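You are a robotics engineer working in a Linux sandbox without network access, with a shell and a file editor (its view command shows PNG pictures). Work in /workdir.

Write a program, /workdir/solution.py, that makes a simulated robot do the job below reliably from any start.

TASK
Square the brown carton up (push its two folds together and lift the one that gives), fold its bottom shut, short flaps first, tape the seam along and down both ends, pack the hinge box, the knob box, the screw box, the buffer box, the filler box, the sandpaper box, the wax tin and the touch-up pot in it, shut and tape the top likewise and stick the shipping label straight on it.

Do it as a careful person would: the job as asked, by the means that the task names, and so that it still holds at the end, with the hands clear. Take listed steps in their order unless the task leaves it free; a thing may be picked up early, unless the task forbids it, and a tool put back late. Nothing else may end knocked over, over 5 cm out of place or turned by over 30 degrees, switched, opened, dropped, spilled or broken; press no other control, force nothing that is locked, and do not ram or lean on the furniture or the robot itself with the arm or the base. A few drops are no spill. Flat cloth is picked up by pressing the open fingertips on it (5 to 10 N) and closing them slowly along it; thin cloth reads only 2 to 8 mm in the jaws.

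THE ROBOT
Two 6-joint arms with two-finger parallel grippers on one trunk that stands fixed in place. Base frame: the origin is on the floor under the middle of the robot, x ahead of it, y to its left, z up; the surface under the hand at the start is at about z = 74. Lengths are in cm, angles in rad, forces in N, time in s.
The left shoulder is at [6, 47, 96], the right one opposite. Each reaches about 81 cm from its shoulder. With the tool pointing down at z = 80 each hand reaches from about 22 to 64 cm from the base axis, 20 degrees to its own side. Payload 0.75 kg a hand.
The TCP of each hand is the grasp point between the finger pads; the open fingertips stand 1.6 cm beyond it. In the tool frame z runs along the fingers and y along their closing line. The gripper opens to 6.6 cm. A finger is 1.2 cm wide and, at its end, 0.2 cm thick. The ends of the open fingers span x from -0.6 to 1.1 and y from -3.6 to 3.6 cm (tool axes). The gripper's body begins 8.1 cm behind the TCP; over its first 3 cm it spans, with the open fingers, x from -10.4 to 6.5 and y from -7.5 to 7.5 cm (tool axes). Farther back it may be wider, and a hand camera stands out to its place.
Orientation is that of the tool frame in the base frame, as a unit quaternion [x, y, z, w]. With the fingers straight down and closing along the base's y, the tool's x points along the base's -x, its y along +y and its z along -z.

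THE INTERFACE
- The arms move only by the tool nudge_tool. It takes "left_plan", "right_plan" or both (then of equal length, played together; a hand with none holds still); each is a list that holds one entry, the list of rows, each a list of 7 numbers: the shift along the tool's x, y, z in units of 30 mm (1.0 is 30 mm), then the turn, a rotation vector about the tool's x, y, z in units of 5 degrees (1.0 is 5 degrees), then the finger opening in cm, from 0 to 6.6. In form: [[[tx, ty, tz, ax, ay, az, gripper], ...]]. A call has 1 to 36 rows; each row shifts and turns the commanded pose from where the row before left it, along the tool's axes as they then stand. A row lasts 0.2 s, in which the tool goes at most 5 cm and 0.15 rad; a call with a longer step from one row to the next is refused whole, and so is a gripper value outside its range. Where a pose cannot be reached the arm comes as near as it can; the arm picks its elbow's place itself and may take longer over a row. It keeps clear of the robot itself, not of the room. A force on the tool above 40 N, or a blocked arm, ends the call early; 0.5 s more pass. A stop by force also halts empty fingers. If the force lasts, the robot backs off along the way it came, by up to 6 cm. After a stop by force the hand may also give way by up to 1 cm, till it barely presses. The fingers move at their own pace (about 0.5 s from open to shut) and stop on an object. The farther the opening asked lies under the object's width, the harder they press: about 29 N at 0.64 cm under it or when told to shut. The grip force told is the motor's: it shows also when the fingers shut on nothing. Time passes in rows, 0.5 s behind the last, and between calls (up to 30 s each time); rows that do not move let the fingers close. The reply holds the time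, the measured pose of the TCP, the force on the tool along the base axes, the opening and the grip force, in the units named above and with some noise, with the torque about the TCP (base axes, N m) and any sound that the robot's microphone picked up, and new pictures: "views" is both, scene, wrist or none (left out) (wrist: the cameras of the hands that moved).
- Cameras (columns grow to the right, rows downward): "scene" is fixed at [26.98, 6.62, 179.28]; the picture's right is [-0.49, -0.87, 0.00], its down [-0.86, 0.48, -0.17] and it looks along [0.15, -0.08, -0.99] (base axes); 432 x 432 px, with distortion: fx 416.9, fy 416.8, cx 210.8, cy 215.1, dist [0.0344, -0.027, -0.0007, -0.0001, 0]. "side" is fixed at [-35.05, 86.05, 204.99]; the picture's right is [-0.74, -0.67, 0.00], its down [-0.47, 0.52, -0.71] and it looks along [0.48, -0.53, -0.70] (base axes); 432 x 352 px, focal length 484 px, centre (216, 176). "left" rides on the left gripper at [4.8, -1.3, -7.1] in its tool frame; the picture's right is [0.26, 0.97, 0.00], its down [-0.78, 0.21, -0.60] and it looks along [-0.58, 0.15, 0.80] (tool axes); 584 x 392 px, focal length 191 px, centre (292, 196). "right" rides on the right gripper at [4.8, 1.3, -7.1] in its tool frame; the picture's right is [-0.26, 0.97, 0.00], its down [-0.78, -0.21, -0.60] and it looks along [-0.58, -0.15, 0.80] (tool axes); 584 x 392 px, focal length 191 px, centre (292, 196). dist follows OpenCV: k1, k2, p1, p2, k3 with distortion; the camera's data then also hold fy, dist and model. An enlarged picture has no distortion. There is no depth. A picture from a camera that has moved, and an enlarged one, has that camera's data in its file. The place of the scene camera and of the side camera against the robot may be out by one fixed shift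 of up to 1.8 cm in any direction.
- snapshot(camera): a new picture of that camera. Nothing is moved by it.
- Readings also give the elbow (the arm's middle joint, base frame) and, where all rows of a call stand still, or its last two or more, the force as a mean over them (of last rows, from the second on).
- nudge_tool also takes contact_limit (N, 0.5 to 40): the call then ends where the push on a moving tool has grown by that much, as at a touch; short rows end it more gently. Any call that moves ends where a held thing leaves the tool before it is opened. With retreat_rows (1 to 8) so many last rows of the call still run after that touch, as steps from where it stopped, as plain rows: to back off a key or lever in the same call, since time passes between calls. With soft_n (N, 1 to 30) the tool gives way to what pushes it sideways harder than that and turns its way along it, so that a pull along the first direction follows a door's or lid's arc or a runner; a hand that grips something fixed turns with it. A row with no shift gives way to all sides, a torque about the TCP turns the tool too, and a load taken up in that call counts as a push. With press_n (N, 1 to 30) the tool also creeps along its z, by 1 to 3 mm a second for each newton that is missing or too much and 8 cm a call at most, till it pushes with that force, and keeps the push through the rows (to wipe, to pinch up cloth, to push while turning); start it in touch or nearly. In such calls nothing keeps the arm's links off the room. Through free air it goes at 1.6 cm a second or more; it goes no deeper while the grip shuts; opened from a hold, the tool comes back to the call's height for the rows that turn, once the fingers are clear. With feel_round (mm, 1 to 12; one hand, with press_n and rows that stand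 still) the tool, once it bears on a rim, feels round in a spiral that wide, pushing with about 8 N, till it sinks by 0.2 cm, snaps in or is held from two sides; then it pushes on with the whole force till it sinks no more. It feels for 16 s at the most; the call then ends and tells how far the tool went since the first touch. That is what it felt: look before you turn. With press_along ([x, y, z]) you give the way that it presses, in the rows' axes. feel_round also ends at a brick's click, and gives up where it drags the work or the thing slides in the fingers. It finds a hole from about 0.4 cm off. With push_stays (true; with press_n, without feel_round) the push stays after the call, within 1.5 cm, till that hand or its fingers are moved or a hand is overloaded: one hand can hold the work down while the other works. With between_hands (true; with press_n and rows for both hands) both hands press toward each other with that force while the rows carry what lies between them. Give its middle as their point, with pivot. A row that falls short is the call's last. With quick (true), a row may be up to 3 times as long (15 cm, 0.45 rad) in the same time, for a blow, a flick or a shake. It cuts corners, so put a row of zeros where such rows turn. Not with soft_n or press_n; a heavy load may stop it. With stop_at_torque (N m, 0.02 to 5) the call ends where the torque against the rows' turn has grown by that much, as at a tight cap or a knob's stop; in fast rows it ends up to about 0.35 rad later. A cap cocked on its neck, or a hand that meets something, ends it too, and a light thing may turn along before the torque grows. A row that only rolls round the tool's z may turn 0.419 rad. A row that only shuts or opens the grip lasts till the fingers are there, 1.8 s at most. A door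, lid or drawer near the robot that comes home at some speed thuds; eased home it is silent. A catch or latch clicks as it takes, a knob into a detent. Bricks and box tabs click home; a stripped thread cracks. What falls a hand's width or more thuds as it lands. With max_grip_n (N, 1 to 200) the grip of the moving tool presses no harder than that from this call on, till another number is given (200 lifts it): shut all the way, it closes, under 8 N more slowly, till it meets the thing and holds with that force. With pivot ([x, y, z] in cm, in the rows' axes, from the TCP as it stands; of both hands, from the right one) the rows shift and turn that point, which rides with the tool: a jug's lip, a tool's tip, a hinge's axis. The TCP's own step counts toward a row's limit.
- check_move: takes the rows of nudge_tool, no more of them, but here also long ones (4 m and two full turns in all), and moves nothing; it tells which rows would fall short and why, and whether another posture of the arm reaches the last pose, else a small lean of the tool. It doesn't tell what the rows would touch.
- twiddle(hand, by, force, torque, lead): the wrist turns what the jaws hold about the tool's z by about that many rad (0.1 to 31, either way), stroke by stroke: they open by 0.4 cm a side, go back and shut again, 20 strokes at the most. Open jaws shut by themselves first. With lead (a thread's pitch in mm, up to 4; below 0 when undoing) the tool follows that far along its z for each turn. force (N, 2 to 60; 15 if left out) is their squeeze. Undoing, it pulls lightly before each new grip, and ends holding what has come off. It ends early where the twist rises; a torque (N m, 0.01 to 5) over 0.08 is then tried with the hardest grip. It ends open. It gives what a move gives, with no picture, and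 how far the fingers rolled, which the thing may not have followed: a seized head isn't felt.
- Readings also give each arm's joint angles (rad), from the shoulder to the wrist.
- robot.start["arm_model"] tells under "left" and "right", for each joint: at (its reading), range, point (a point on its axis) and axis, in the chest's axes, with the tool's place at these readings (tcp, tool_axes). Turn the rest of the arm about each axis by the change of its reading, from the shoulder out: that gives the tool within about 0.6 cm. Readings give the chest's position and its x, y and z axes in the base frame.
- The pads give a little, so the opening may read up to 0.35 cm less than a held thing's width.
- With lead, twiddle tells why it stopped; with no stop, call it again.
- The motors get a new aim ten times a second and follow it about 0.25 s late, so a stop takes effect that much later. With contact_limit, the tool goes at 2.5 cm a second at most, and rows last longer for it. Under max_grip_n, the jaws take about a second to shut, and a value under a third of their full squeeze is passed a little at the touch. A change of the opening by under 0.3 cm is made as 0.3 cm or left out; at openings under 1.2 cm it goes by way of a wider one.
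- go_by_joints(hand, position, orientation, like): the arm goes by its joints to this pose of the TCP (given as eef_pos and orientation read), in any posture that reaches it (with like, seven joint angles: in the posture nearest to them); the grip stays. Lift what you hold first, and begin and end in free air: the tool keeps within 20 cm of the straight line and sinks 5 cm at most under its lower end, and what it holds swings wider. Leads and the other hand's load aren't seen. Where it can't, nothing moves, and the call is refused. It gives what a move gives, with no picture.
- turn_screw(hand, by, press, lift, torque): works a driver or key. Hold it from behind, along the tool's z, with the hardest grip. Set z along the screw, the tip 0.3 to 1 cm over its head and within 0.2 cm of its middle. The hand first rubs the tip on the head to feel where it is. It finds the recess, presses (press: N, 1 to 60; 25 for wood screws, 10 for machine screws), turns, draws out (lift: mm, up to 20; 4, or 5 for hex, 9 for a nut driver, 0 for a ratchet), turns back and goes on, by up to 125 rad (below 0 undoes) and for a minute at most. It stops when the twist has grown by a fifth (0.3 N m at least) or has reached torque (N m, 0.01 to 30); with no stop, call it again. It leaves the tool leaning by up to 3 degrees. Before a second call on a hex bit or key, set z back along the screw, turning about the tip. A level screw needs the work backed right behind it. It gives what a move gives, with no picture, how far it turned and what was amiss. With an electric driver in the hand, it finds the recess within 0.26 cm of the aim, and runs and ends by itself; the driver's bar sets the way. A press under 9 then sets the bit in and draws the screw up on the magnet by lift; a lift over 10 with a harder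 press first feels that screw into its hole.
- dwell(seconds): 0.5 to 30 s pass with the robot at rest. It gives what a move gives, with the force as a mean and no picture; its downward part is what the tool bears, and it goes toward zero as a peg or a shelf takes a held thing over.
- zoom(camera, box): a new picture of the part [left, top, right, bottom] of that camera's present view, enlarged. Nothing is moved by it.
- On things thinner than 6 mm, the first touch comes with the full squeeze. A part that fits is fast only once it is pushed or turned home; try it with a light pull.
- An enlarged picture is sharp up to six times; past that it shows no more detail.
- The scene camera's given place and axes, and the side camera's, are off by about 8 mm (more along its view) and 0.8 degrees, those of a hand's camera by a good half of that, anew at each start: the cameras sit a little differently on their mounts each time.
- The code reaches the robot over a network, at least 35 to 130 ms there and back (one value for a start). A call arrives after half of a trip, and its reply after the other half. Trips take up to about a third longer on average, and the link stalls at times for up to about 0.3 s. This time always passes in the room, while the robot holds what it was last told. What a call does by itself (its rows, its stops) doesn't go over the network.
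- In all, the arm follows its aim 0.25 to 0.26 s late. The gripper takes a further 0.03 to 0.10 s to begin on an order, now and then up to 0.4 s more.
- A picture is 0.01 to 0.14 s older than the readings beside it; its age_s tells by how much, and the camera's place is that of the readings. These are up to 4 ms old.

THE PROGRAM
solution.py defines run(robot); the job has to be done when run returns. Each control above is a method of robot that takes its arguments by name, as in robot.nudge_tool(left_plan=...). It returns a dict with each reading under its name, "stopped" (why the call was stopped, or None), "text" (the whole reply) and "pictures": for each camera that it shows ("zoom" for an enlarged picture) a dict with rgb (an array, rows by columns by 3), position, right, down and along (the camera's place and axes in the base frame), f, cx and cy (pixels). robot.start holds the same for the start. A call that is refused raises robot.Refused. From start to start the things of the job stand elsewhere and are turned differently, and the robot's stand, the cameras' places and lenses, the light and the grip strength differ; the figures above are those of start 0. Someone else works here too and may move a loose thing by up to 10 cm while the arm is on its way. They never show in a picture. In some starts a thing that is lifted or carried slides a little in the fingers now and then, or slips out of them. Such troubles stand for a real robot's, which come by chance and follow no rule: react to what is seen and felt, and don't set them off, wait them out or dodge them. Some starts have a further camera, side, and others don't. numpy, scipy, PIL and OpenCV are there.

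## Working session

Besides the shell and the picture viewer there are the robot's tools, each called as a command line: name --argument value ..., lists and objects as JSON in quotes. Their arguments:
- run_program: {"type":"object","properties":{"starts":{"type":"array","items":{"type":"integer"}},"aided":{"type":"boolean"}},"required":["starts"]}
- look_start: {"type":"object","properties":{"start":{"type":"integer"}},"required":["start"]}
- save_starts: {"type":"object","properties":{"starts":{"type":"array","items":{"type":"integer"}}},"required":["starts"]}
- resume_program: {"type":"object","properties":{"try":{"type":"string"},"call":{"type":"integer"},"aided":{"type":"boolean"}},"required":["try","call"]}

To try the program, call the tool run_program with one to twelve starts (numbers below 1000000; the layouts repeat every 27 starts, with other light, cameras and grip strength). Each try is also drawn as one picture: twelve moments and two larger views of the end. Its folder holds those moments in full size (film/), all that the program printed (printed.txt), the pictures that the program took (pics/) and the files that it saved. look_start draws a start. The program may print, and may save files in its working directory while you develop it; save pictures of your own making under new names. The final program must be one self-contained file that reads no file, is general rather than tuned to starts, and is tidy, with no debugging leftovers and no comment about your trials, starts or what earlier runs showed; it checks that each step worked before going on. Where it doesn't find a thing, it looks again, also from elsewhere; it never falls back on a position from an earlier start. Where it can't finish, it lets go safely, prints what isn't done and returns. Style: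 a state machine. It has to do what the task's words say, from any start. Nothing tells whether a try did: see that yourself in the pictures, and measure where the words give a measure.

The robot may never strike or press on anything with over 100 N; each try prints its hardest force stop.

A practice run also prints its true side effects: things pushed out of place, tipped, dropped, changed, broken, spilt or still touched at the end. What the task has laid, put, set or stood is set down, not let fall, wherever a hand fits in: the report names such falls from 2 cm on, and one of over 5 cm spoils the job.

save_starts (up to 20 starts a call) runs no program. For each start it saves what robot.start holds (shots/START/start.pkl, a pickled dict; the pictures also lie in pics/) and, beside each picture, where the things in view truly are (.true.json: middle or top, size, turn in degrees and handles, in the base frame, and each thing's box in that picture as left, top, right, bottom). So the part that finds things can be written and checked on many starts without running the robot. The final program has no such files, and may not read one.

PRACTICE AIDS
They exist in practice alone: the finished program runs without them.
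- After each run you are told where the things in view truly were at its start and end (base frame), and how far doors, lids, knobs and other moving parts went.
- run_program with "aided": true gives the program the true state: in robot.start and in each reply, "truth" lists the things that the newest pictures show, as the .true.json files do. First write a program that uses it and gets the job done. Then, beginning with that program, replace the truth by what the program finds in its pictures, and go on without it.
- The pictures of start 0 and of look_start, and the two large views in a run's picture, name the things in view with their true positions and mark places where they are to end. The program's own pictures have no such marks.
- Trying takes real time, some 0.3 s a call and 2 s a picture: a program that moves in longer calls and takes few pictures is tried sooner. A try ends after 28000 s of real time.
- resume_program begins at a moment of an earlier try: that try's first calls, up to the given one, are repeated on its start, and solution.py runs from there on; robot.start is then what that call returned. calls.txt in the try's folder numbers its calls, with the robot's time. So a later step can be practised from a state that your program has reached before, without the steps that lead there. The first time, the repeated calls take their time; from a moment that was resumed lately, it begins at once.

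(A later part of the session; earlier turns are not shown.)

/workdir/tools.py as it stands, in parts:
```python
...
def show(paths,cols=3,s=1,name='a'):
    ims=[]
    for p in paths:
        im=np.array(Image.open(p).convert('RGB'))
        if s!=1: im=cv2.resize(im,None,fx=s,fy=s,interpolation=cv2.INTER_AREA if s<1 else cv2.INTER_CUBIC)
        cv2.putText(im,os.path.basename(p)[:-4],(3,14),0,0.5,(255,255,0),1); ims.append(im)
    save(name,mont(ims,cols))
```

run_program --starts '[200,201,202,203,204,205,206,207]' --aided true

```text
start 200: the program ran to its end; ended at 90 s after 49 calls; force stops 0; side effects: none; picture: runs/096_start200/film.png
truly, at the start (base frame, cm): brown carton middle [42.6, 4.7, 74.2], turned -88.0 degrees; hinge box middle [26.6, 24.3, 75.8], turned -88.0 degrees; brown carton inside top [38.2, 4.5, 82.8], turned -88.0 degrees; knob box middle [33.9, 36.0, 76.0], turned 8.0 degrees; screw box middle [62.1, 8.3, 75.4], turned -28.0 degrees; buffer box middle [55.3, 30.8, 75.1], turned 7.0 degrees; filler box middle [62.3, 19.4, 75.1], turned 105.0 degrees; sandpaper box middle [44.9, 36.7, 75.2], turned 89.0 degrees; wax tin middle [36.8, 26.5, 75.3], turned -178.0 degrees; touch-up pot middle [48.7, 23.1, 76.0], turned -41.0 degrees; shipping label middle [63.1, -15.3, 81.5], turned -116.0 degrees; end rail middle [39.0, 52.5, 84.3], turned -90.0 degrees; middle rail middle [45.5, 52.5, 84.3], turned -90.0 degrees; end rail middle [52.0, 52.5, 84.3], turned -90.0 degrees; pin hinge middle [30.5, 49.7, 76.0], turned -90.0 degrees; rail rack middle [45.5, 52.5, 75.4], turned -90.0 degrees
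truly, at the end (base frame, cm): brown carton middle [42.6, 4.7, 74.2], turned -88.0 degrees; hinge box middle [26.6, 24.3, 75.8], turned -88.0 degrees; brown carton inside top [38.2, 4.5, 82.8], turned -88.0 degrees; knob box middle [33.9, 36.0, 76.0], turned 8.0 degrees; screw box middle [62.1, 8.3, 75.4], turned -28.0 degrees; buffer box middle [51.1, 30.7, 75.1], turned 6.0 degrees; filler box middle [57.9, 25.2, 75.1], turned 105.0 degrees; sandpaper box middle [39.5, 34.9, 75.2], turned 87.0 degrees; wax tin middle [36.8, 26.5, 75.3], turned -178.0 degrees; touch-up pot middle [48.7, 23.1, 76.0], turned -41.0 degrees; shipping label middle [63.1, -15.3, 81.5], turned -116.0 degrees; brown carton left top flap middle [51.5, 8.5, 74.9], turned to 0.0 degrees (shut 90.0, open 0.0); brown carton front top flap middle [52.0, 5.0, 74.2], turned to 0.0 degrees (shut 90.0, open 0.0); leaflet middle [80.7, 20.8, 87.3], turned -88.0 degrees; brown carton left wall middle [42.5, 8.2, 74.9], turned to 2.0 degrees (shut 90.0, open 0.0); brown carton left bottom flap middle [33.5, 7.9, 74.9], turned to 0.0 degrees (shut 90.0, open 0.0)
truly, parts that move: brown carton back bottom flap turns from 90 (shut) to 0 (open) degrees: 0 at the start, 0 to 0 on the way, 0 at the end; brown carton right bottom flap turns from 90 (shut) to 0 (open) degrees: -0 at the start, -0 to -0 on the way, -0 at the end; brown carton left bottom flap turns from 90 (shut) to 0 (open) degrees: 0 at the start, 0 to 0 on the way, 0 at the end; brown carton back wall turns from 90 (shut) to 0 (open) degrees: 178 at the start, 178 to 178 on the way, 178 at the end; brown carton front bottom flap turns from 90 (shut) to 0 (open) degrees: 0 at the start, 0 to 0 on the way, 0 at the end; brown carton left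 wall turns from 90 (shut) to 0 (open) degrees: 2 at the start, 2 to 2 on the way, 2 at the end; brown carton right wall turns from 90 (shut) to 0 (open) degrees: 2 at the start, 2 to 2 on the way, 2 at the end; brown carton left top flap turns from 90 (shut) to 0 (open) degrees: 0 at the start, 0 to 0 on the way, 0 at the end

start 201: the program ran to its end; ended at 76 s after 45 calls; force stops 0; side effects: none; picture: runs/096_start201/film.png
truly, at the start (base frame, cm): brown carton middle [33.9, -6.2, 74.2], turned -82.0 degrees; hinge box middle [31.7, 16.4, 75.8], turned -75.0 degrees; brown carton inside top [29.5, -6.8, 82.8], turned -82.0 degrees; knob box middle [31.9, 25.6, 76.0], turned -84.0 degrees; screw box middle [41.5, 20.3, 75.4], turned 63.0 degrees; buffer box middle [40.7, 29.5, 75.1], turned 153.0 degrees; filler box middle [41.5, 10.9, 75.1], turned -157.0 degrees; sandpaper box middle [57.2, 29.7, 75.2], turned 65.0 degrees; wax tin middle [55.4, 16.6, 75.3], turned 117.0 degrees; touch-up pot middle [61.4, -3.3, 76.0], turned 166.0 degrees; shipping label middle [68.3, -25.3, 81.5], turned -109.0 degrees; end rail middle [39.0, 42.5, 84.3], turned -90.0 degrees; middle rail middle [45.5, 42.5, 84.3], turned -90.0 degrees; end rail middle [52.0, 42.5, 84.3], turned -90.0 degrees; pin hinge middle [30.5, 39.7, 76.0], turned -90.0 degrees; rail rack middle [45.5, 42.5, 75.4], turned -90.0 degrees
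truly, at the end (base frame, cm): brown carton middle [33.9, -6.2, 74.2], turned -82.0 degrees; hinge box middle [31.7, 16.4, 75.8], turned -75.0 degrees; brown carton inside top [29.5, -6.8, 82.8], turned -82.0 degrees; knob box middle [31.9, 25.6, 76.0], turned -84.0 degrees; screw box middle [41.5, 20.3, 75.4], turned 63.0 degrees; buffer box middle [40.7, 29.5, 75.1], turned 153.0 degrees; filler box middle [37.8, 10.0, 75.1], turned -158.0 degrees; sandpaper box middle [49.8, 28.1, 75.2], turned 66.0 degrees; wax tin middle [53.0, 20.0, 75.3], turned 117.0 degrees; touch-up pot middle [61.4, -3.3, 76.0], turned 166.0 degrees; shipping label middle [68.3, -25.3, 81.5], turned -109.0 degrees; end rail middle [52.0, 42.5, 84.3], turned -90.0 degrees; middle rail middle [45.5, 42.5, 84.3], turned -90.0 degrees; rail rack middle [45.5, 42.5, 75.4], turned -90.0 degrees; end rail middle [39.0, 42.5, 84.3], turned -90.0 degrees; pin hinge middle [30.5, 39.7, 76.0], turned -90.0 degrees
truly, parts that move: brown carton back wall turns from 90 (shut) to 0 (open) degrees: 178 at the start, 178 to 178 on the way, 178 at the end; brown carton back bottom flap turns from 90 (shut) to 0 (open) degrees: 0 at the start, 0 to 0 on the way, 0 at the end; brown carton front bottom flap turns from 90 (shut) to 0 (open) degrees: 0 at the start, 0 to 0 on the way, 0 at the end; brown carton left wall turns from 90 (shut) to 0 (open) degrees: 2 at the start, 2 to 2 on the way, 2 at the end; brown carton left bottom flap turns from 90 (shut) to 0 (open) degrees: 0 at the start, 0 to 0 on the way, 0 at the end; brown carton right top flap turns from 90 (shut) to 0 (open) degrees: -0 at the start, -0 to -0 on the way, -0 at the end; brown carton back top flap turns from 90 (shut) to 0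 (open) degrees: 0 at the start, 0 to 0 on the way, 0 at the end; brown carton front top flap turns from 90 (shut) to 0 (open) degrees: 0 at the start, 0 to 0 on the way, 0 at the end

start 202: the program ran to its end; ended at 164 s after 85 calls; force stops 0; side effects: none; picture: runs/096_start202/film.png
truly, at the start (base frame, cm): brown carton middle [41.0, -13.5, 74.2], turned -90.0 degrees; hinge box middle [31.5, 6.5, 75.8], turned -87.0 degrees; brown carton inside top [36.5, -13.5, 82.8], turned -90.0 degrees; knob box middle [45.9, 24.0, 76.0], turned -177.0 degrees; screw box middle [40.0, 6.5, 75.4], turned -92.0 degrees; buffer box middle [40.4, 14.0, 75.1], turned 61.0 degrees; filler box middle [64.7, 18.9, 75.1], turned -102.0 degrees; sandpaper box middle [56.9, 17.6, 75.2], turned 156.0 degrees; wax tin middle [57.8, -1.7, 75.3], turned -89.0 degrees; touch-up pot middle [57.1, 8.9, 76.0], turned -59.0 degrees; shipping label middle [65.5, -38.0, 81.5], turned -90.0 degrees; end rail middle [39.0, 32.5, 84.3], turned -90.0 degrees; middle rail middle [45.5, 32.5, 84.3], turned -90.0 degrees; brown carton left bottom flap middle [32.0, -10.0, 74.9], turned to 0.0 degrees (shut 90.0, open 0.0); brown carton front bottom flap middle [31.6, -13.5, 74.2], turned to 0.0 degrees (shut 90.0, open 0.0); pin hinge middle [30.5, 29.7, 76.0], turned -90.0 degrees
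truly, at the end (base frame, cm): hinge box middle [31.5, 6.5, 75.8], turned -87.0 degrees; brown carton inside top [36.5, -13.5, 82.8], turned -90.0 degrees; knob box middle [45.9, 24.0, 76.0], turned -177.0 degrees; screw box middle [37.0, 15.6, 75.4], turned -93.0 degrees; buffer box middle [29.4, 17.6, 75.1], turned 66.0 degrees; filler box middle [64.7, 18.9, 75.1], turned -102.0 degrees; sandpaper box middle [45.0, 14.5, 75.2], turned 159.0 degrees; wax tin middle [57.8, -1.7, 75.3], turned -89.0 degrees; touch-up pot middle [57.1, 8.9, 76.0], turned -59.0 degrees; shipping label middle [65.5, -38.0, 81.5], turned -90.0 degrees; middle rail middle [45.5, 32.5, 84.3], turned -90.0 degrees; end rail middle [52.0, 32.5, 84.3], turned -90.0 degrees; rail rack middle [45.5, 32.5, 75.4], turned -90.0 degrees; end rail middle [39.0, 32.5, 84.3], turned -90.0 degrees; pin hinge middle [30.5, 29.7, 76.0], turned -90.0 degrees; hinge block middle [30.5, 33.5, 75.0], turned -90.0 degrees
truly, parts that move: brown carton left bottom flap turns from 90 (shut) to 0 (open) degrees: 0 at the start, 0 to 0 on the way, 0 at the end; brown carton front bottom flap turns from 90 (shut) to 0 (open) degrees: 0 at the start, 0 to 0 on the way, 0 at the end; brown carton left wall turns from 90 (shut) to 0 (open) degrees: 2 at the start, 2 to 2 on the way, 2 at the end; brown carton right bottom flap turns from 90 (shut) to 0 (open) degrees: -0 at the start, -0 to -0 on the way, -0 at the end; brown carton right wall turns from 90 (shut) to 0 (open) degrees: 2 at the start, 2 to 2 on the way, 2 at the end; brown carton back top flap turns from 90 (shut) to 0 (open) degrees: 0 at the start, 0 to 0 on the way, 0 at the end; brown carton right top flap turns from 90 (shut) to 0 (open)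 degrees: -0 at the start, -0 to -0 on the way, -0 at the end; brown carton left top flap turns from 90 (shut) to 0 (open) degrees: 0 at the start, 0 to 0 on the way, 0 at the end

start 203: the program ran to its end; ended at 145 s after 61 calls; force stops 0; side effects: kit buffers is still touched; picture: runs/096_start203/film.png
truly, at the start (base frame, cm): brown carton middle [41.0, -13.5, 74.2], turned -90.0 degrees; hinge box middle [31.5, 6.5, 75.8], turned -87.0 degrees; brown carton inside top [36.5, -13.5, 82.8], turned -90.0 degrees; knob box middle [39.8, 7.9, 76.0], turned 156.0 degrees; screw box middle [58.5, -0.8, 75.4], turned 75.0 degrees; buffer box middle [40.1, 22.2, 75.1], turned 123.0 degrees; filler box middle [63.8, -12.4, 75.1], turned -19.0 degrees; sandpaper box middle [49.2, 22.1, 75.2], turned -77.0 degrees; wax tin middle [52.4, 7.7, 75.3], turned 145.0 degrees; touch-up pot middle [60.7, 23.5, 76.0], turned -142.0 degrees; shipping label middle [65.5, -38.0, 81.5], turned -90.0 degrees; brown carton back wall middle [41.0, -30.5, 75.2], turned to 178.0 degrees (shut 90.0, open 0.0); brown carton back top flap middle [50.4, -30.5, 75.2], turned to 0.0 degrees (shut 90.0, open 0.0); brown carton right wall middle [41.0, -34.0, 74.5], turned to 2.0 degrees (shut 90.0, open 0.0); brown carton back bottom flap middle [31.6, -30.5, 75.2], turned to 0.0 degrees (shut 90.0, open 0.0); brown carton right bottom flap middle [32.0, -34.0, 74.5], turned to -0.0 degrees (shut 90.0, open 0.0)
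truly, at the end (base frame, cm): brown carton middle [41.0, -13.5, 74.2], turned -90.0 degrees; hinge box middle [31.5, 6.5, 75.8], turned -87.0 degrees; brown carton inside top [36.5, -13.5, 82.8], turned -90.0 degrees; knob box middle [39.8, 7.9, 76.0], turned 156.0 degrees; screw box middle [58.5, -0.8, 75.4], turned 75.0 degrees; buffer box middle [32.0, 24.1, 81.1], turned 123.0 degrees; filler box middle [63.8, -12.4, 75.1], turned -19.0 degrees; sandpaper box middle [45.0, 22.8, 75.2], turned -77.0 degrees; wax tin middle [47.6, 13.0, 75.3], turned 144.0 degrees; touch-up pot middle [60.7, 23.5, 76.0], turned -142.0 degrees; shipping label middle [65.5, -38.0, 81.5], turned -90.0 degrees; pin hinge middle [29.6, 30.3, 76.0], turned -94.0 degrees; end rail middle [39.0, 32.5, 84.3], turned -90.0 degrees; hinge block middle [29.9, 34.1, 75.0], turned -95.0 degrees; middle rail middle [45.5, 32.5, 84.3], turned -90.0 degrees; pin hinge middle [30.2, 37.9, 76.0], turned -95.0 degrees
truly, parts that move: brown carton back wall turns from 90 (shut) to 0 (open) degrees: 178 at the start, 178 to 178 on the way, 178 at the end; brown carton back top flap turns from 90 (shut) to 0 (open) degrees: 0 at the start, 0 to 0 on the way, 0 at the end; brown carton right wall turns from 90 (shut) to 0 (open) degrees: 2 at the start, 2 to 2 on the way, 2 at the end; brown carton back bottom flap turns from 90 (shut) to 0 (open) degrees: 0 at the start, 0 to 0 on the way, 0 at the end; brown carton right bottom flap turns from 90 (shut) to 0 (open) degrees: -0 at the start, -0 to -0 on the way, -0 at the end; brown carton left bottom flap turns from 90 (shut) to 0 (open) degrees: 0 at the start, 0 to 0 on the way, 0 at the end; brown carton front bottom flap turns from 90 (shut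) to 0 (open) degrees: 0 at the start, 0 to 0 on the way, 0 at the end; brown carton left wall turns from 90 (shut) to 0 (open) degrees: 2 at the start, 2 to 2 on the way, 2 at the end

start 204: the program ran to its end; ended at 79 s after 45 calls; force stops 0; side effects: none; picture: runs/096_start204/film.png
truly, at the start (base frame, cm): brown carton middle [46.0, 1.5, 74.2], turned -90.0 degrees; hinge box middle [32.9, 19.0, 75.8], turned 73.0 degrees; brown carton inside top [41.5, 1.5, 82.8], turned -90.0 degrees; knob box middle [32.4, 32.3, 76.0], turned 118.0 degrees; screw box middle [66.3, 12.0, 75.4], turned 46.0 degrees; buffer box middle [46.3, 35.9, 75.1], turned 18.0 degrees; filler box middle [53.5, 21.5, 75.1], turned -87.0 degrees; sandpaper box middle [54.4, 37.0, 75.2], turned 88.0 degrees; wax tin middle [44.5, 26.7, 75.3], turned -158.0 degrees; touch-up pot middle [65.8, 36.7, 76.0], turned 157.0 degrees; shipping label middle [70.5, -23.0, 81.5], turned -90.0 degrees; middle rail middle [50.5, 47.5, 84.3], turned -90.0 degrees; end rail middle [44.0, 47.5, 84.3], turned -90.0 degrees; end rail middle [57.0, 47.5, 84.3], turned -90.0 degrees; rail rack middle [50.5, 47.5, 75.4], turned -90.0 degrees; pin hinge middle [35.5, 44.7, 76.0], turned -90.0 degrees
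truly, at the end (base frame, cm): brown carton middle [46.0, 1.5, 74.2], turned -90.0 degrees; hinge box middle [32.9, 19.0, 75.8], turned 73.0 degrees; brown carton inside top [41.5, 1.5, 82.8], turned -90.0 degrees; knob box middle [32.4, 32.3, 76.0], turned 118.0 degrees; screw box middle [66.7, 16.0, 75.4], turned 41.0 degrees; buffer box middle [46.3, 35.9, 75.1], turned 18.0 degrees; filler box middle [46.6, 19.6, 75.1], turned -86.0 degrees; sandpaper box middle [54.4, 37.0, 75.2], turned 88.0 degrees; wax tin middle [44.5, 26.7, 75.3], turned -158.0 degrees; touch-up pot middle [65.8, 36.7, 76.0], turned 157.0 degrees; shipping label middle [70.5, -23.0, 81.5], turned -90.0 degrees; brown carton left top flap middle [55.0, 5.0, 74.9], turned to 0.0 degrees (shut 90.0, open 0.0); leaflet middle [83.9, 10.0, 87.3], turned -90.0 degrees; brown carton front top flap middle [55.4, 1.5, 74.2], turned to 0.0 degrees (shut 90.0, open 0.0); brown carton left wall middle [46.0, 5.0, 74.9], turned to 2.0 degrees (shut 90.0, open 0.0); brown carton left bottom flap middle [37.0, 5.0, 74.9], turned to 0.0 degrees (shut 90.0, open 0.0)
truly, parts that move: brown carton back bottom flap turns from 90 (shut) to 0 (open) degrees: 0 at the start, 0 to 0 on the way, 0 at the end; brown carton right bottom flap turns from 90 (shut) to 0 (open) degrees: -0 at the start, -0 to -0 on the way, -0 at the end; brown carton left bottom flap turns from 90 (shut) to 0 (open) degrees: 0 at the start, 0 to 0 on the way, 0 at the end; brown carton back wall turns from 90 (shut) to 0 (open) degrees: 178 at the start, 178 to 178 on the way, 178 at the end; brown carton front bottom flap turns from 90 (shut) to 0 (open) degrees: 0 at the start, 0 to 0 on the way, 0 at the end; brown carton right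 wall turns from 90 (shut) to 0 (open) degrees: 2 at the start, 2 to 2 on the way, 2 at the end; brown carton right top flap turns from 90 (shut) to 0 (open) degrees: -0 at the start, -0 to -0 on the way, -0 at the end; brown carton back top flap turns from 90 (shut) to 0 (open) degrees: 0 at the start, 0 to 0 on the way, 0 at the end

start 205: the program ran to its end; ended at 88 s after 45 calls; force stops 0; side effects: none; picture: runs/096_start205/film.png
truly, at the start (base frame, cm): brown carton middle [41.0, 6.5, 74.2], turned -90.0 degrees; hinge box middle [37.0, 22.6, 75.8], turned 178.0 degrees; brown carton inside top [36.5, 6.5, 82.8], turned -90.0 degrees; knob box middle [37.1, 32.0, 76.0], turned 6.0 degrees; screw box middle [62.1, 19.1, 75.4], turned -79.0 degrees; buffer box middle [48.1, 25.7, 75.1], turned -146.0 degrees; filler box middle [59.9, 10.2, 75.1], turned 68.0 degrees; sandpaper box middle [44.3, 43.3, 75.2], turned -147.0 degrees; wax tin middle [61.0, 30.0, 75.3], turned -62.0 degrees; touch-up pot middle [58.3, 44.8, 76.0], turned 82.0 degrees; shipping label middle [65.5, -18.0, 81.5], turned -90.0 degrees; end rail middle [39.0, 52.5, 84.3], turned -90.0 degrees; brown carton back bottom flap middle [31.6, -10.5, 75.2], turned to 0.0 degrees (shut 90.0, open 0.0); brown carton front bottom flap middle [31.6, 6.5, 74.2], turned to 0.0 degrees (shut 90.0, open 0.0); middle rail middle [45.5, 52.5, 84.3], turned -90.0 degrees; brown carton left bottom flap middle [32.0, 10.0, 74.9], turned to 0.0 degrees (shut 90.0, open 0.0)
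truly, at the end (base frame, cm): brown carton middle [41.0, 6.5, 74.2], turned -90.0 degrees; hinge box middle [37.0, 22.6, 75.8], turned 178.0 degrees; brown carton inside top [36.5, 6.5, 82.8], turned -90.0 degrees; knob box middle [37.1, 32.0, 76.0], turned 6.0 degrees; screw box middle [57.1, 18.3, 75.4], turned -78.0 degrees; buffer box middle [47.7, 29.7, 75.1], turned -147.0 degrees; filler box middle [59.9, 10.2, 75.1], turned 68.0 degrees; sandpaper box middle [44.3, 43.3, 75.2], turned -147.0 degrees; wax tin middle [54.1, 35.1, 75.3], turned -63.0 degrees; touch-up pot middle [58.3, 44.8, 76.0], turned 82.0 degrees; shipping label middle [65.5, -18.0, 81.5], turned -90.0 degrees; brown carton left top flap middle [50.0, 10.0, 74.9], turned to 0.0 degrees (shut 90.0, open 0.0); brown carton front top flap middle [50.4, 6.5, 74.2], turned to 0.0 degrees (shut 90.0, open 0.0); brown carton left wall middle [41.0, 10.0, 74.9], turned to 2.0 degrees (shut 90.0, open 0.0); leaflet middle [78.9, 15.0, 87.3], turned -90.0 degrees; brown carton left bottom flap middle [32.0, 10.0, 74.9], turned to 0.0 degrees (shut 90.0, open 0.0)
truly, parts that move: brown carton back bottom flap turns from 90 (shut) to 0 (open) degrees: 0 at the start, 0 to 0 on the way, 0 at the end; brown carton front bottom flap turns from 90 (shut) to 0 (open) degrees: 0 at the start, 0 to 0 on the way, 0 at the end; brown carton left bottom flap turns from 90 (shut) to 0 (open) degrees: 0 at the start, 0 to 0 on the way, 0 at the end; brown carton right bottom flap turns from 90 (shut) to 0 (open) degrees: -0 at the start, -0 to -0 on the way, -0 at the end; brown carton left wall turns from 90 (shut) to 0 (open) degrees: 2 at the start, 2 to 2 on the way, 2 at the end; brown carton left top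 flap turns from 90 (shut) to 0 (open) degrees: 0 at the start, 0 to 0 on the way, 0 at the end; brown carton front top flap turns from 90 (shut) to 0 (open) degrees: 0 at the start, 0 to 0 on the way, 0 at the end; brown carton back wall turns from 90 (shut) to 0 (open) degrees: 178 at the start, 178 to 178 on the way, 178 at the end

start 206: the program ran to its end; ended at 69 s after 34 calls; force stops 0; side effects: none; picture: runs/096_start206/film.png
truly, at the start (base frame, cm): brown carton middle [38.6, -13.6, 74.2], turned -91.0 degrees; hinge box middle [41.4, 4.9, 75.8], turned 141.0 degrees; brown carton inside top [34.2, -13.5, 82.8], turned -91.0 degrees; knob box middle [34.0, 19.9, 76.0], turned 112.0 degrees; screw box middle [59.9, 10.5, 75.4], turned 141.0 degrees; buffer box middle [63.6, -7.8, 75.1], turned -90.0 degrees; filler box middle [58.9, -24.7, 75.1], turned -16.0 degrees; sandpaper box middle [42.6, 22.3, 75.2], turned 98.0 degrees; wax tin middle [51.0, 4.1, 75.3], turned -122.0 degrees; touch-up pot middle [32.3, 5.6, 76.0], turned -158.0 degrees; shipping label middle [75.3, -38.0, 81.5], turned -70.0 degrees; brown carton left wall middle [38.7, -10.1, 74.9], turned to 2.0 degrees (shut 90.0, open 0.0); brown carton back wall middle [38.2, -30.6, 75.2], turned to 178.0 degrees (shut 90.0, open 0.0); brown carton front bottom flap middle [29.2, -13.4, 74.2], turned to 0.0 degrees (shut 90.0, open 0.0); brown carton left bottom flap middle [29.7, -9.9, 74.9], turned to 0.0 degrees (shut 90.0, open 0.0); brown carton front top flap middle [48.0, -13.9, 74.2], turned to 0.0 degrees (shut 90.0, open 0.0)
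truly, at the end (base frame, cm): brown carton middle [38.6, -13.6, 74.2], turned -91.0 degrees; hinge box middle [41.4, 4.9, 75.8], turned 141.0 degrees; brown carton inside top [34.2, -13.5, 82.8], turned -91.0 degrees; knob box middle [34.0, 19.9, 76.0], turned 112.0 degrees; screw box middle [48.0, 12.3, 75.4], turned 152.0 degrees; buffer box middle [63.6, -7.8, 75.1], turned -90.0 degrees; filler box middle [58.9, -24.7, 75.1], turned -16.0 degrees; sandpaper box middle [42.6, 22.3, 75.2], turned 98.0 degrees; wax tin middle [51.0, 4.1, 75.3], turned -122.0 degrees; touch-up pot middle [32.3, 5.6, 76.0], turned -158.0 degrees; shipping label middle [75.3, -38.0, 81.5], turned -70.0 degrees; end rail middle [52.0, 32.5, 84.3], turned -90.0 degrees; middle rail middle [45.5, 32.5, 84.3], turned -90.0 degrees; rail rack middle [45.5, 32.5, 75.4], turned -90.0 degrees; end rail middle [39.0, 32.5, 84.3], turned -90.0 degrees; brown carton left top flap middle [47.7, -10.4, 74.9], turned to 0.0 degrees (shut 90.0, open 0.0)
truly, parts that move: brown carton left wall turns from 90 (shut) to 0 (open) degrees: 2 at the start, 2 to 2 on the way, 2 at the end; brown carton back wall turns from 90 (shut) to 0 (open) degrees: 178 at the start, 178 to 178 on the way, 178 at the end; brown carton front bottom flap turns from 90 (shut) to 0 (open) degrees: 0 at the start, 0 to 0 on the way, 0 at the end; brown carton left bottom flap turns from 90 (shut) to 0 (open) degrees: 0 at the start, 0 to 0 on the way, 0 at the end; brown carton front top flap turns from 90 (shut) to 0 (open) degrees: 0 at the start, 0 to 0 on the way, 0 at the end; brown carton back top flap turns from 90 (shut) to 0 (open) degrees: 0 at the start, 0 to 0 on the way, 0 at the end; brown carton left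 top flap turns from 90 (shut) to 0 (open) degrees: 0 at the start, 0 to 0 on the way, 0 at the end; brown carton back bottom flap turns from 90 (shut) to 0 (open) degrees: 0 at the start, 0 to 0 on the way, 0 at the end

start 207: the program ran to its end; ended at 80 s after 44 calls; force stops 0; side effects: none; picture: runs/096_start207/film.png
truly, at the start (base frame, cm): brown carton middle [42.7, -16.7, 74.2], turned -81.0 degrees; hinge box middle [28.8, 6.7, 75.8], turned 73.0 degrees; brown carton inside top [38.3, -17.4, 82.8], turned -81.0 degrees; knob box middle [36.9, 11.1, 76.0], turned -87.0 degrees; screw box middle [43.3, 1.2, 75.4], turned 5.0 degrees; buffer box middle [55.8, 23.6, 75.1], turned 148.0 degrees; filler box middle [29.6, 20.0, 75.1], turned 147.0 degrees; sandpaper box middle [52.2, 15.1, 75.2], turned -159.0 degrees; wax tin middle [60.3, -16.9, 75.3], turned -31.0 degrees; touch-up pot middle [61.1, 4.0, 76.0], turned 55.0 degrees; shipping label middle [62.7, -37.4, 81.5], turned -79.0 degrees; brown carton left bottom flap middle [33.3, -14.6, 74.9], turned to 0.0 degrees (shut 90.0, open 0.0); brown carton front bottom flap middle [33.4, -18.1, 74.2], turned to 0.0 degrees (shut 90.0, open 0.0); brown carton left wall middle [42.2, -13.2, 74.9], turned to 2.0 degrees (shut 90.0, open 0.0); end rail middle [39.0, 32.5, 84.3], turned -90.0 degrees; brown carton back bottom flap middle [36.1, -34.9, 75.2], turned to 0.0 degrees (shut 90.0, open 0.0)
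truly, at the end (base frame, cm): hinge box middle [28.8, 6.7, 75.8], turned 73.0 degrees; brown carton inside top [38.3, -17.4, 82.8], turned -81.0 degrees; knob box middle [36.9, 11.1, 76.0], turned -87.0 degrees; screw box middle [38.9, 5.4, 75.4], turned 4.0 degrees; buffer box middle [55.8, 23.6, 75.1], turned 148.0 degrees; filler box middle [39.1, 21.4, 75.1], turned 143.0 degrees; sandpaper box middle [49.7, 18.2, 75.2], turned -159.0 degrees; wax tin middle [60.3, -16.9, 75.3], turned -31.0 degrees; touch-up pot middle [61.1, 4.0, 76.0], turned 55.0 degrees; shipping label middle [62.7, -37.4, 81.5], turned -79.0 degrees; brown carton left wall middle [42.2, -13.2, 74.9], turned to 2.0 degrees (shut 90.0, open 0.0); brown carton left top flap middle [51.0, -11.8, 74.9], turned to 0.0 degrees (shut 90.0, open 0.0); brown carton left bottom flap middle [33.3, -14.6, 74.9], turned to 0.0 degrees (shut 90.0, open 0.0); brown carton front top flap middle [52.0, -15.2, 74.2], turned to 0.0 degrees (shut 90.0, open 0.0); brown carton front bottom flap middle [33.4, -18.1, 74.2], turned to 0.0 degrees (shut 90.0, open 0.0); pin hinge middle [30.5, 29.7, 76.0], turned -90.0 degrees
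truly, parts that move: brown carton left bottom flap turns from 90 (shut) to 0 (open) degrees: 0 at the start, 0 to 0 on the way, 0 at the end; brown carton front bottom flap turns from 90 (shut) to 0 (open) degrees: 0 at the start, 0 to 0 on the way, 0 at the end; brown carton left wall turns from 90 (shut) to 0 (open) degrees: 2 at the start, 2 to 2 on the way, 2 at the end; brown carton back bottom flap turns from 90 (shut) to 0 (open) degrees: 0 at the start, 0 to 0 on the way, 0 at the end; brown carton right bottom flap turns from 90 (shut) to 0 (open) degrees: -0 at the start, -0 to -0 on the way, -0 at the end; brown carton back wall turns from 90 (shut) to 0 (open) degrees: 178 at the start, 178 to 178 on the way, 178 at the end; brown carton back top flap turns from 90 (shut) to 0 (open) degrees: 0 at the start, 0 to 0 on the way, 0 at the end; brown carton right top flap turns from 90 (shut) to 0 (open) degrees: -0 at the start, -0 to -0 on the way, -0 at the end
```

```bash
cd /workdir; grep -h "^XD" runs/096_*/log.txt | sort | cut -c4-120; grep -E "^(FAIL|TROUBLE)" runs/096_*/log.txt | cut -c1-200
```

```text
(-0.4, 52, 0, 0) filler box moved 1.3 true 0.0 0 ez 1.8 1.9 tip 3.6 2.8 al [-1. 0.1]
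(-0.4, 52, 0, 0) sandpaper box moved -0.2 true 0.0 0 ez 1.9 1.9 tip 4.7 2.9 al [-0.8 0.6]
(-0.4, 52, 0, 0) screw box moved 0.0 true 0.0 0 ez 2.6 2.2 tip 2.6 3.5 al [0.1 1. ]
(-0.4, 52, 0, 0) screw box moved 0.1 true 0.0 0 ez 2.5 2.6 tip 3.2 3.4 al [1. -0.2]
(-1, 40, 0, 0) filler box moved 2.7 true 3.8 -1 ez 1.7 1.8 tip 3.1 2.7 al [-1. 0.2]
(-1, 40, 0, 0) filler box moved 3.3 true 3.9 0 ez 1.7 1.8 tip 3.0 2.6 al [-1. -0.1]
(-1, 40, 0, 0) filler box moved 3.6 true 3.6 0 ez 1.8 1.8 tip 2.0 2.7 al [-0.8 0.6]
(-1, 40, 0, 0) screw box moved 3.7 true 3.6 0 ez 2.2 2.3 tip 1.7 3.1 al [0.1 1. ]
(0.3, 40, 0, 0) filler box moved -9.1 true -9.2 -4 ez 0.2 0.1 tip 4.1 1.1 al [-0.9 -0.4]
(0.3, 40, 0, 0) filler box moved 3.5 true 3.7 0 ez 1.8 1.8 tip 2.5 2.7 al [0.4 -0.9]
(0.3, 40, 0, 0) filler box moved 4.0 true 4.1 1 ez 1.8 1.8 tip 3.1 2.7 al [-0.5 0.9]
(0.3, 40, 0, 0) sandpaper box moved 3.7 true 3.8 1 ez 2.0 1.9 tip 4.5 2.9 al [-0.7 0.7]
(0.3, 40, 0, 0) wax tin moved 4.3 true 4.3 0 ez 1.6 1.7 tip 3.8 2.6 al [-0.2 1. ]
(0.3, 46, 0, 0) none
(0.3, 46, 0, 0) screw box moved 4.5 true 4.4 -2 ez 1.9 2.0 tip 4.6 2.9 al [0.9 0.4]
(0.3, 46, 0, 0) screw box moved 4.6 true 5.0 1 ez 2.0 2.1 tip 3.2 2.9 al [0. -1.]
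(0.3, 46, 0, 0) screw box moved 4.8 true 4.7 1 ez 2.1 2.0 tip 4.0 3.0 al [1. 0.]
(0.3, 52, 0, 0) sandpaper box moved 4.3 true 4.4 0 ez 1.7 1.7 tip 5.0 2.6 al [-0.8 -0.5]
(0.3, 52, 0, 0) sandpaper box moved 4.3 true 4.6 2 ez 1.8 1.8 tip 4.9 2.7 al [-0.9 -0.5]
(0.3, 52, 0, 0) wax tin moved 3.8 true 4.2 0 ez 1.9 2.0 tip 4.6 2.9 al [-0.6 0.8]
(0.3, 52, 0, 0) wax tin moved 3.9 true 4.2 0 ez 1.8 2.0 tip 4.4 2.8 al [-0.8 0.6]
(0.6, 46, 90, 0) buffer box moved 3.2 true 4.4 0 ez 1.4 1.4 tip 3.0 2.3 al [0.2 1. ]
(0.6, 46, 90, 0) buffer box moved 4.0 true 4.0 -1 ez 1.4 1.7 tip 3.4 2.4 al [0.5 0.9]
(0.6, 46, 90, 0) buffer box moved 4.2 true 4.2 1 ez 1.5 1.6 tip 3.4 2.4 al [-0. 1.]
(0.6, 46, 90, 0) screw box moved 0.6 true 0.6 0 ez 2.2 2.3 tip 5.1 3.1 al [0.9 0.4]
(0.6, 46, 90, 0) screw box moved 3.2 true 3.2 1 ez 2.3 2.5 tip 4.9 3.2 al [0.8 0.5]
(0.9, 52, 0, 30) buffer box moved 4.1 true 4.2 -1 ez 1.4 1.5 tip 4.8 2.4 al [-1. 0.1]
(0.9, 52, 0, 30) sandpaper box moved 4.3 true 4.3 0 ez 1.7 1.9 tip 4.5 2.7 al [0.4 0.9]
(0.9, 52, 0, 30) screw box moved 4.2 true 4.2 0 ez 2.2 2.4 tip 4.8 3.2 al [1. -0.1]
(0.9, 52, 0, 30) screw box moved 4.4 true 4.5 -1 ez 2.1 2.2 tip 4.9 3.0 al [-1. 0.3]
(0.9, 52, 0, 60) buffer box moved 4.7 true 4.7 0 ez 1.1 1.1 tip 4.8 2.0 al [0.9 0.3]
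(0.9, 52, 0, 60) sandpaper box moved 4.2 true 4.0 0 ez 1.5 1.7 tip 4.4 2.4 al [-0.2 1. ]
(0.9, 52, 0, 60) sandpaper box moved 5.6 true 5.6 -2 ez 1.3 1.3 tip 4.5 2.2 al [-0.4 0.9]
(0.9, 52, 0, 60) screw box moved 2.0 true 2.0 10 ez 2.5 2.5 tip 3.0 3.5 al [0.1 1. ]
(0.9, 52, 0, 60) screw box moved 3.8 true 3.9 -5 ez 2.5 2.1 tip 4.0 3.5 al [0.9 0.4]
(1.0, 52, 0, 0) buffer box moved 4.0 true 4.0 1 ez 1.4 1.5 tip 3.8 2.4 al [-0.1 1. ]
(1.0, 52, 0, 0) filler box moved 4.1 true 4.3 0 ez 1.6 1.6 tip 5.1 2.5 al [-1. 0.1]
(1.0, 52, 0, 0) screw box moved 4.2 true 4.3 0 ez 2.2 2.2 tip 5.0 3.2 al [1. 0.2]
(1.0, 52, 0, 0) wax tin moved 4.1 true 4.1 -1 ez 1.6 1.8 tip 4.5 2.6 al [-1. 0.3]
(1.8, 52, 0, 0) filler box moved 3.9 true 3.7 0 ez 1.1 1.3 tip 6.1 2.0 al [0.9 0.3]
(1.8, 52, 0, 0) sandpaper box moved 3.3 true 3.9 1 ez 1.3 1.3 tip 5.7 2.2 al [-0.9 0.4]
(1.8, 52, 0, 0) sandpaper box moved 3.6 true 3.9 0 ez 1.7 1.9 tip 5.6 2.6 al [-0.4 0.9]
(1.8, 52, 0, 0) wax tin moved 4.2 true 4.4 -1 ez 1.1 1.1 tip 5.6 2.0 al [-0.8 0.6]
runs/096_start202/log.txt:TROUBLE clear 40 left hand out of reach, approached as far as the arm can: row 5 (row 5: the arm would meet the robot's body; short by 0.7 cm and 0.0 rad) [2792, 1605]
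```

```bash
cd /workdir && grep -E "^XD|_clear:|SEARCH|SEE buffer" runs/096_start203/log.txt | tail -17 | cut -c1-130; python3 - <<'E'
from tools import *
import glob
F=sorted(glob.glob('runs/096_start203/pics/*_left.png')); print([f[-12:-9] for f in F])
show(F[-9:-5],2,0.8,'a')
E
```

```text
  SEE buffer box True m0.98 moved 2.7 err [-0.7 0.1] 1
XD (0.9, 52, 0, 60) buffer box moved 4.7 true 4.7 0 ez 1.1 1.1 tip 4.8 2.0 al [0.9 0.3]
43 118 _clear:2791 l [52.8 21.3 76.7] e[0.9 -0.4 1.7] F[-1 8 16] g1.4
44 120 _clear:2792 l [48.8 21.7 76.8] e[0.8 -0.7 1.9] F[8 -7 5] g1.3
45 121 _clear:2794 l [47.7 22. 81.8] e[-0.2 -0.3 -0.1] F[5 -5 -5] g1.4
XD (0.9, 52, 0, 30) sandpaper box moved 4.3 true 4.3 0 ez 1.7 1.9 tip 4.5 2.7 al [0.4 0.9]
49 126 _clear:2791 l [55. 10.7 76.6] e[0.7 -0.4 1.6] F[-2 6 13] g1.4
50 127 _clear:2792 l [51.1 11.7 76.7] e[0.6 -0.6 1.8] F[7 -5 4] g1.4
51 128 _clear:2794 l [50.3 12.2 81.8] e[-0.1 -0.1 -0. ] F[4 -4 -6] g1.4
XD (1.0, 52, 0, 0) wax tin moved 4.1 true 4.1 -1 ez 1.6 1.8 tip 4.5 2.6 al [-1. 0.3]
  SEE buffer box True m0.97 moved 0.1 err [-0.8 0.2] 0
57 142 _clear:2791 l [38.8 25.7 76.3] e[0.8 -0.6 1.4] F[-5 9 23] g1.1
58 143 _clear:2792 l [35.3 24.3 76.4] e[1. -0.4 1.4] F[8 -4 7] g1.1
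59 144 _clear:2794 l [34.3 24.7 81.9] e[-0. 0. 0.] F[3 -4 -6] g1.4
  SEARCH buffer box True [33.81 24.49] -> [31.94 25.75] [-0.1 1.6] 86
  SEE buffer box True m0.81 moved 2.3 err [-0.1 1.6] 86
XD (0.6, 46, 90, 0) buffer box moved 3.2 true 4.4 0 ez 1.4 1.4 tip 3.0 2.3 al [0.2 1. ]
['000', '001', '002', '003', '005', '006', '007', '009', '010', '012', '014', '015', '016', '018', '019', '021', '022', '024', '026', '027', '029', '030', '032', '033', '035', '043', '048', '051', '055', '058', '062', '065', '069', '074', '079']
```

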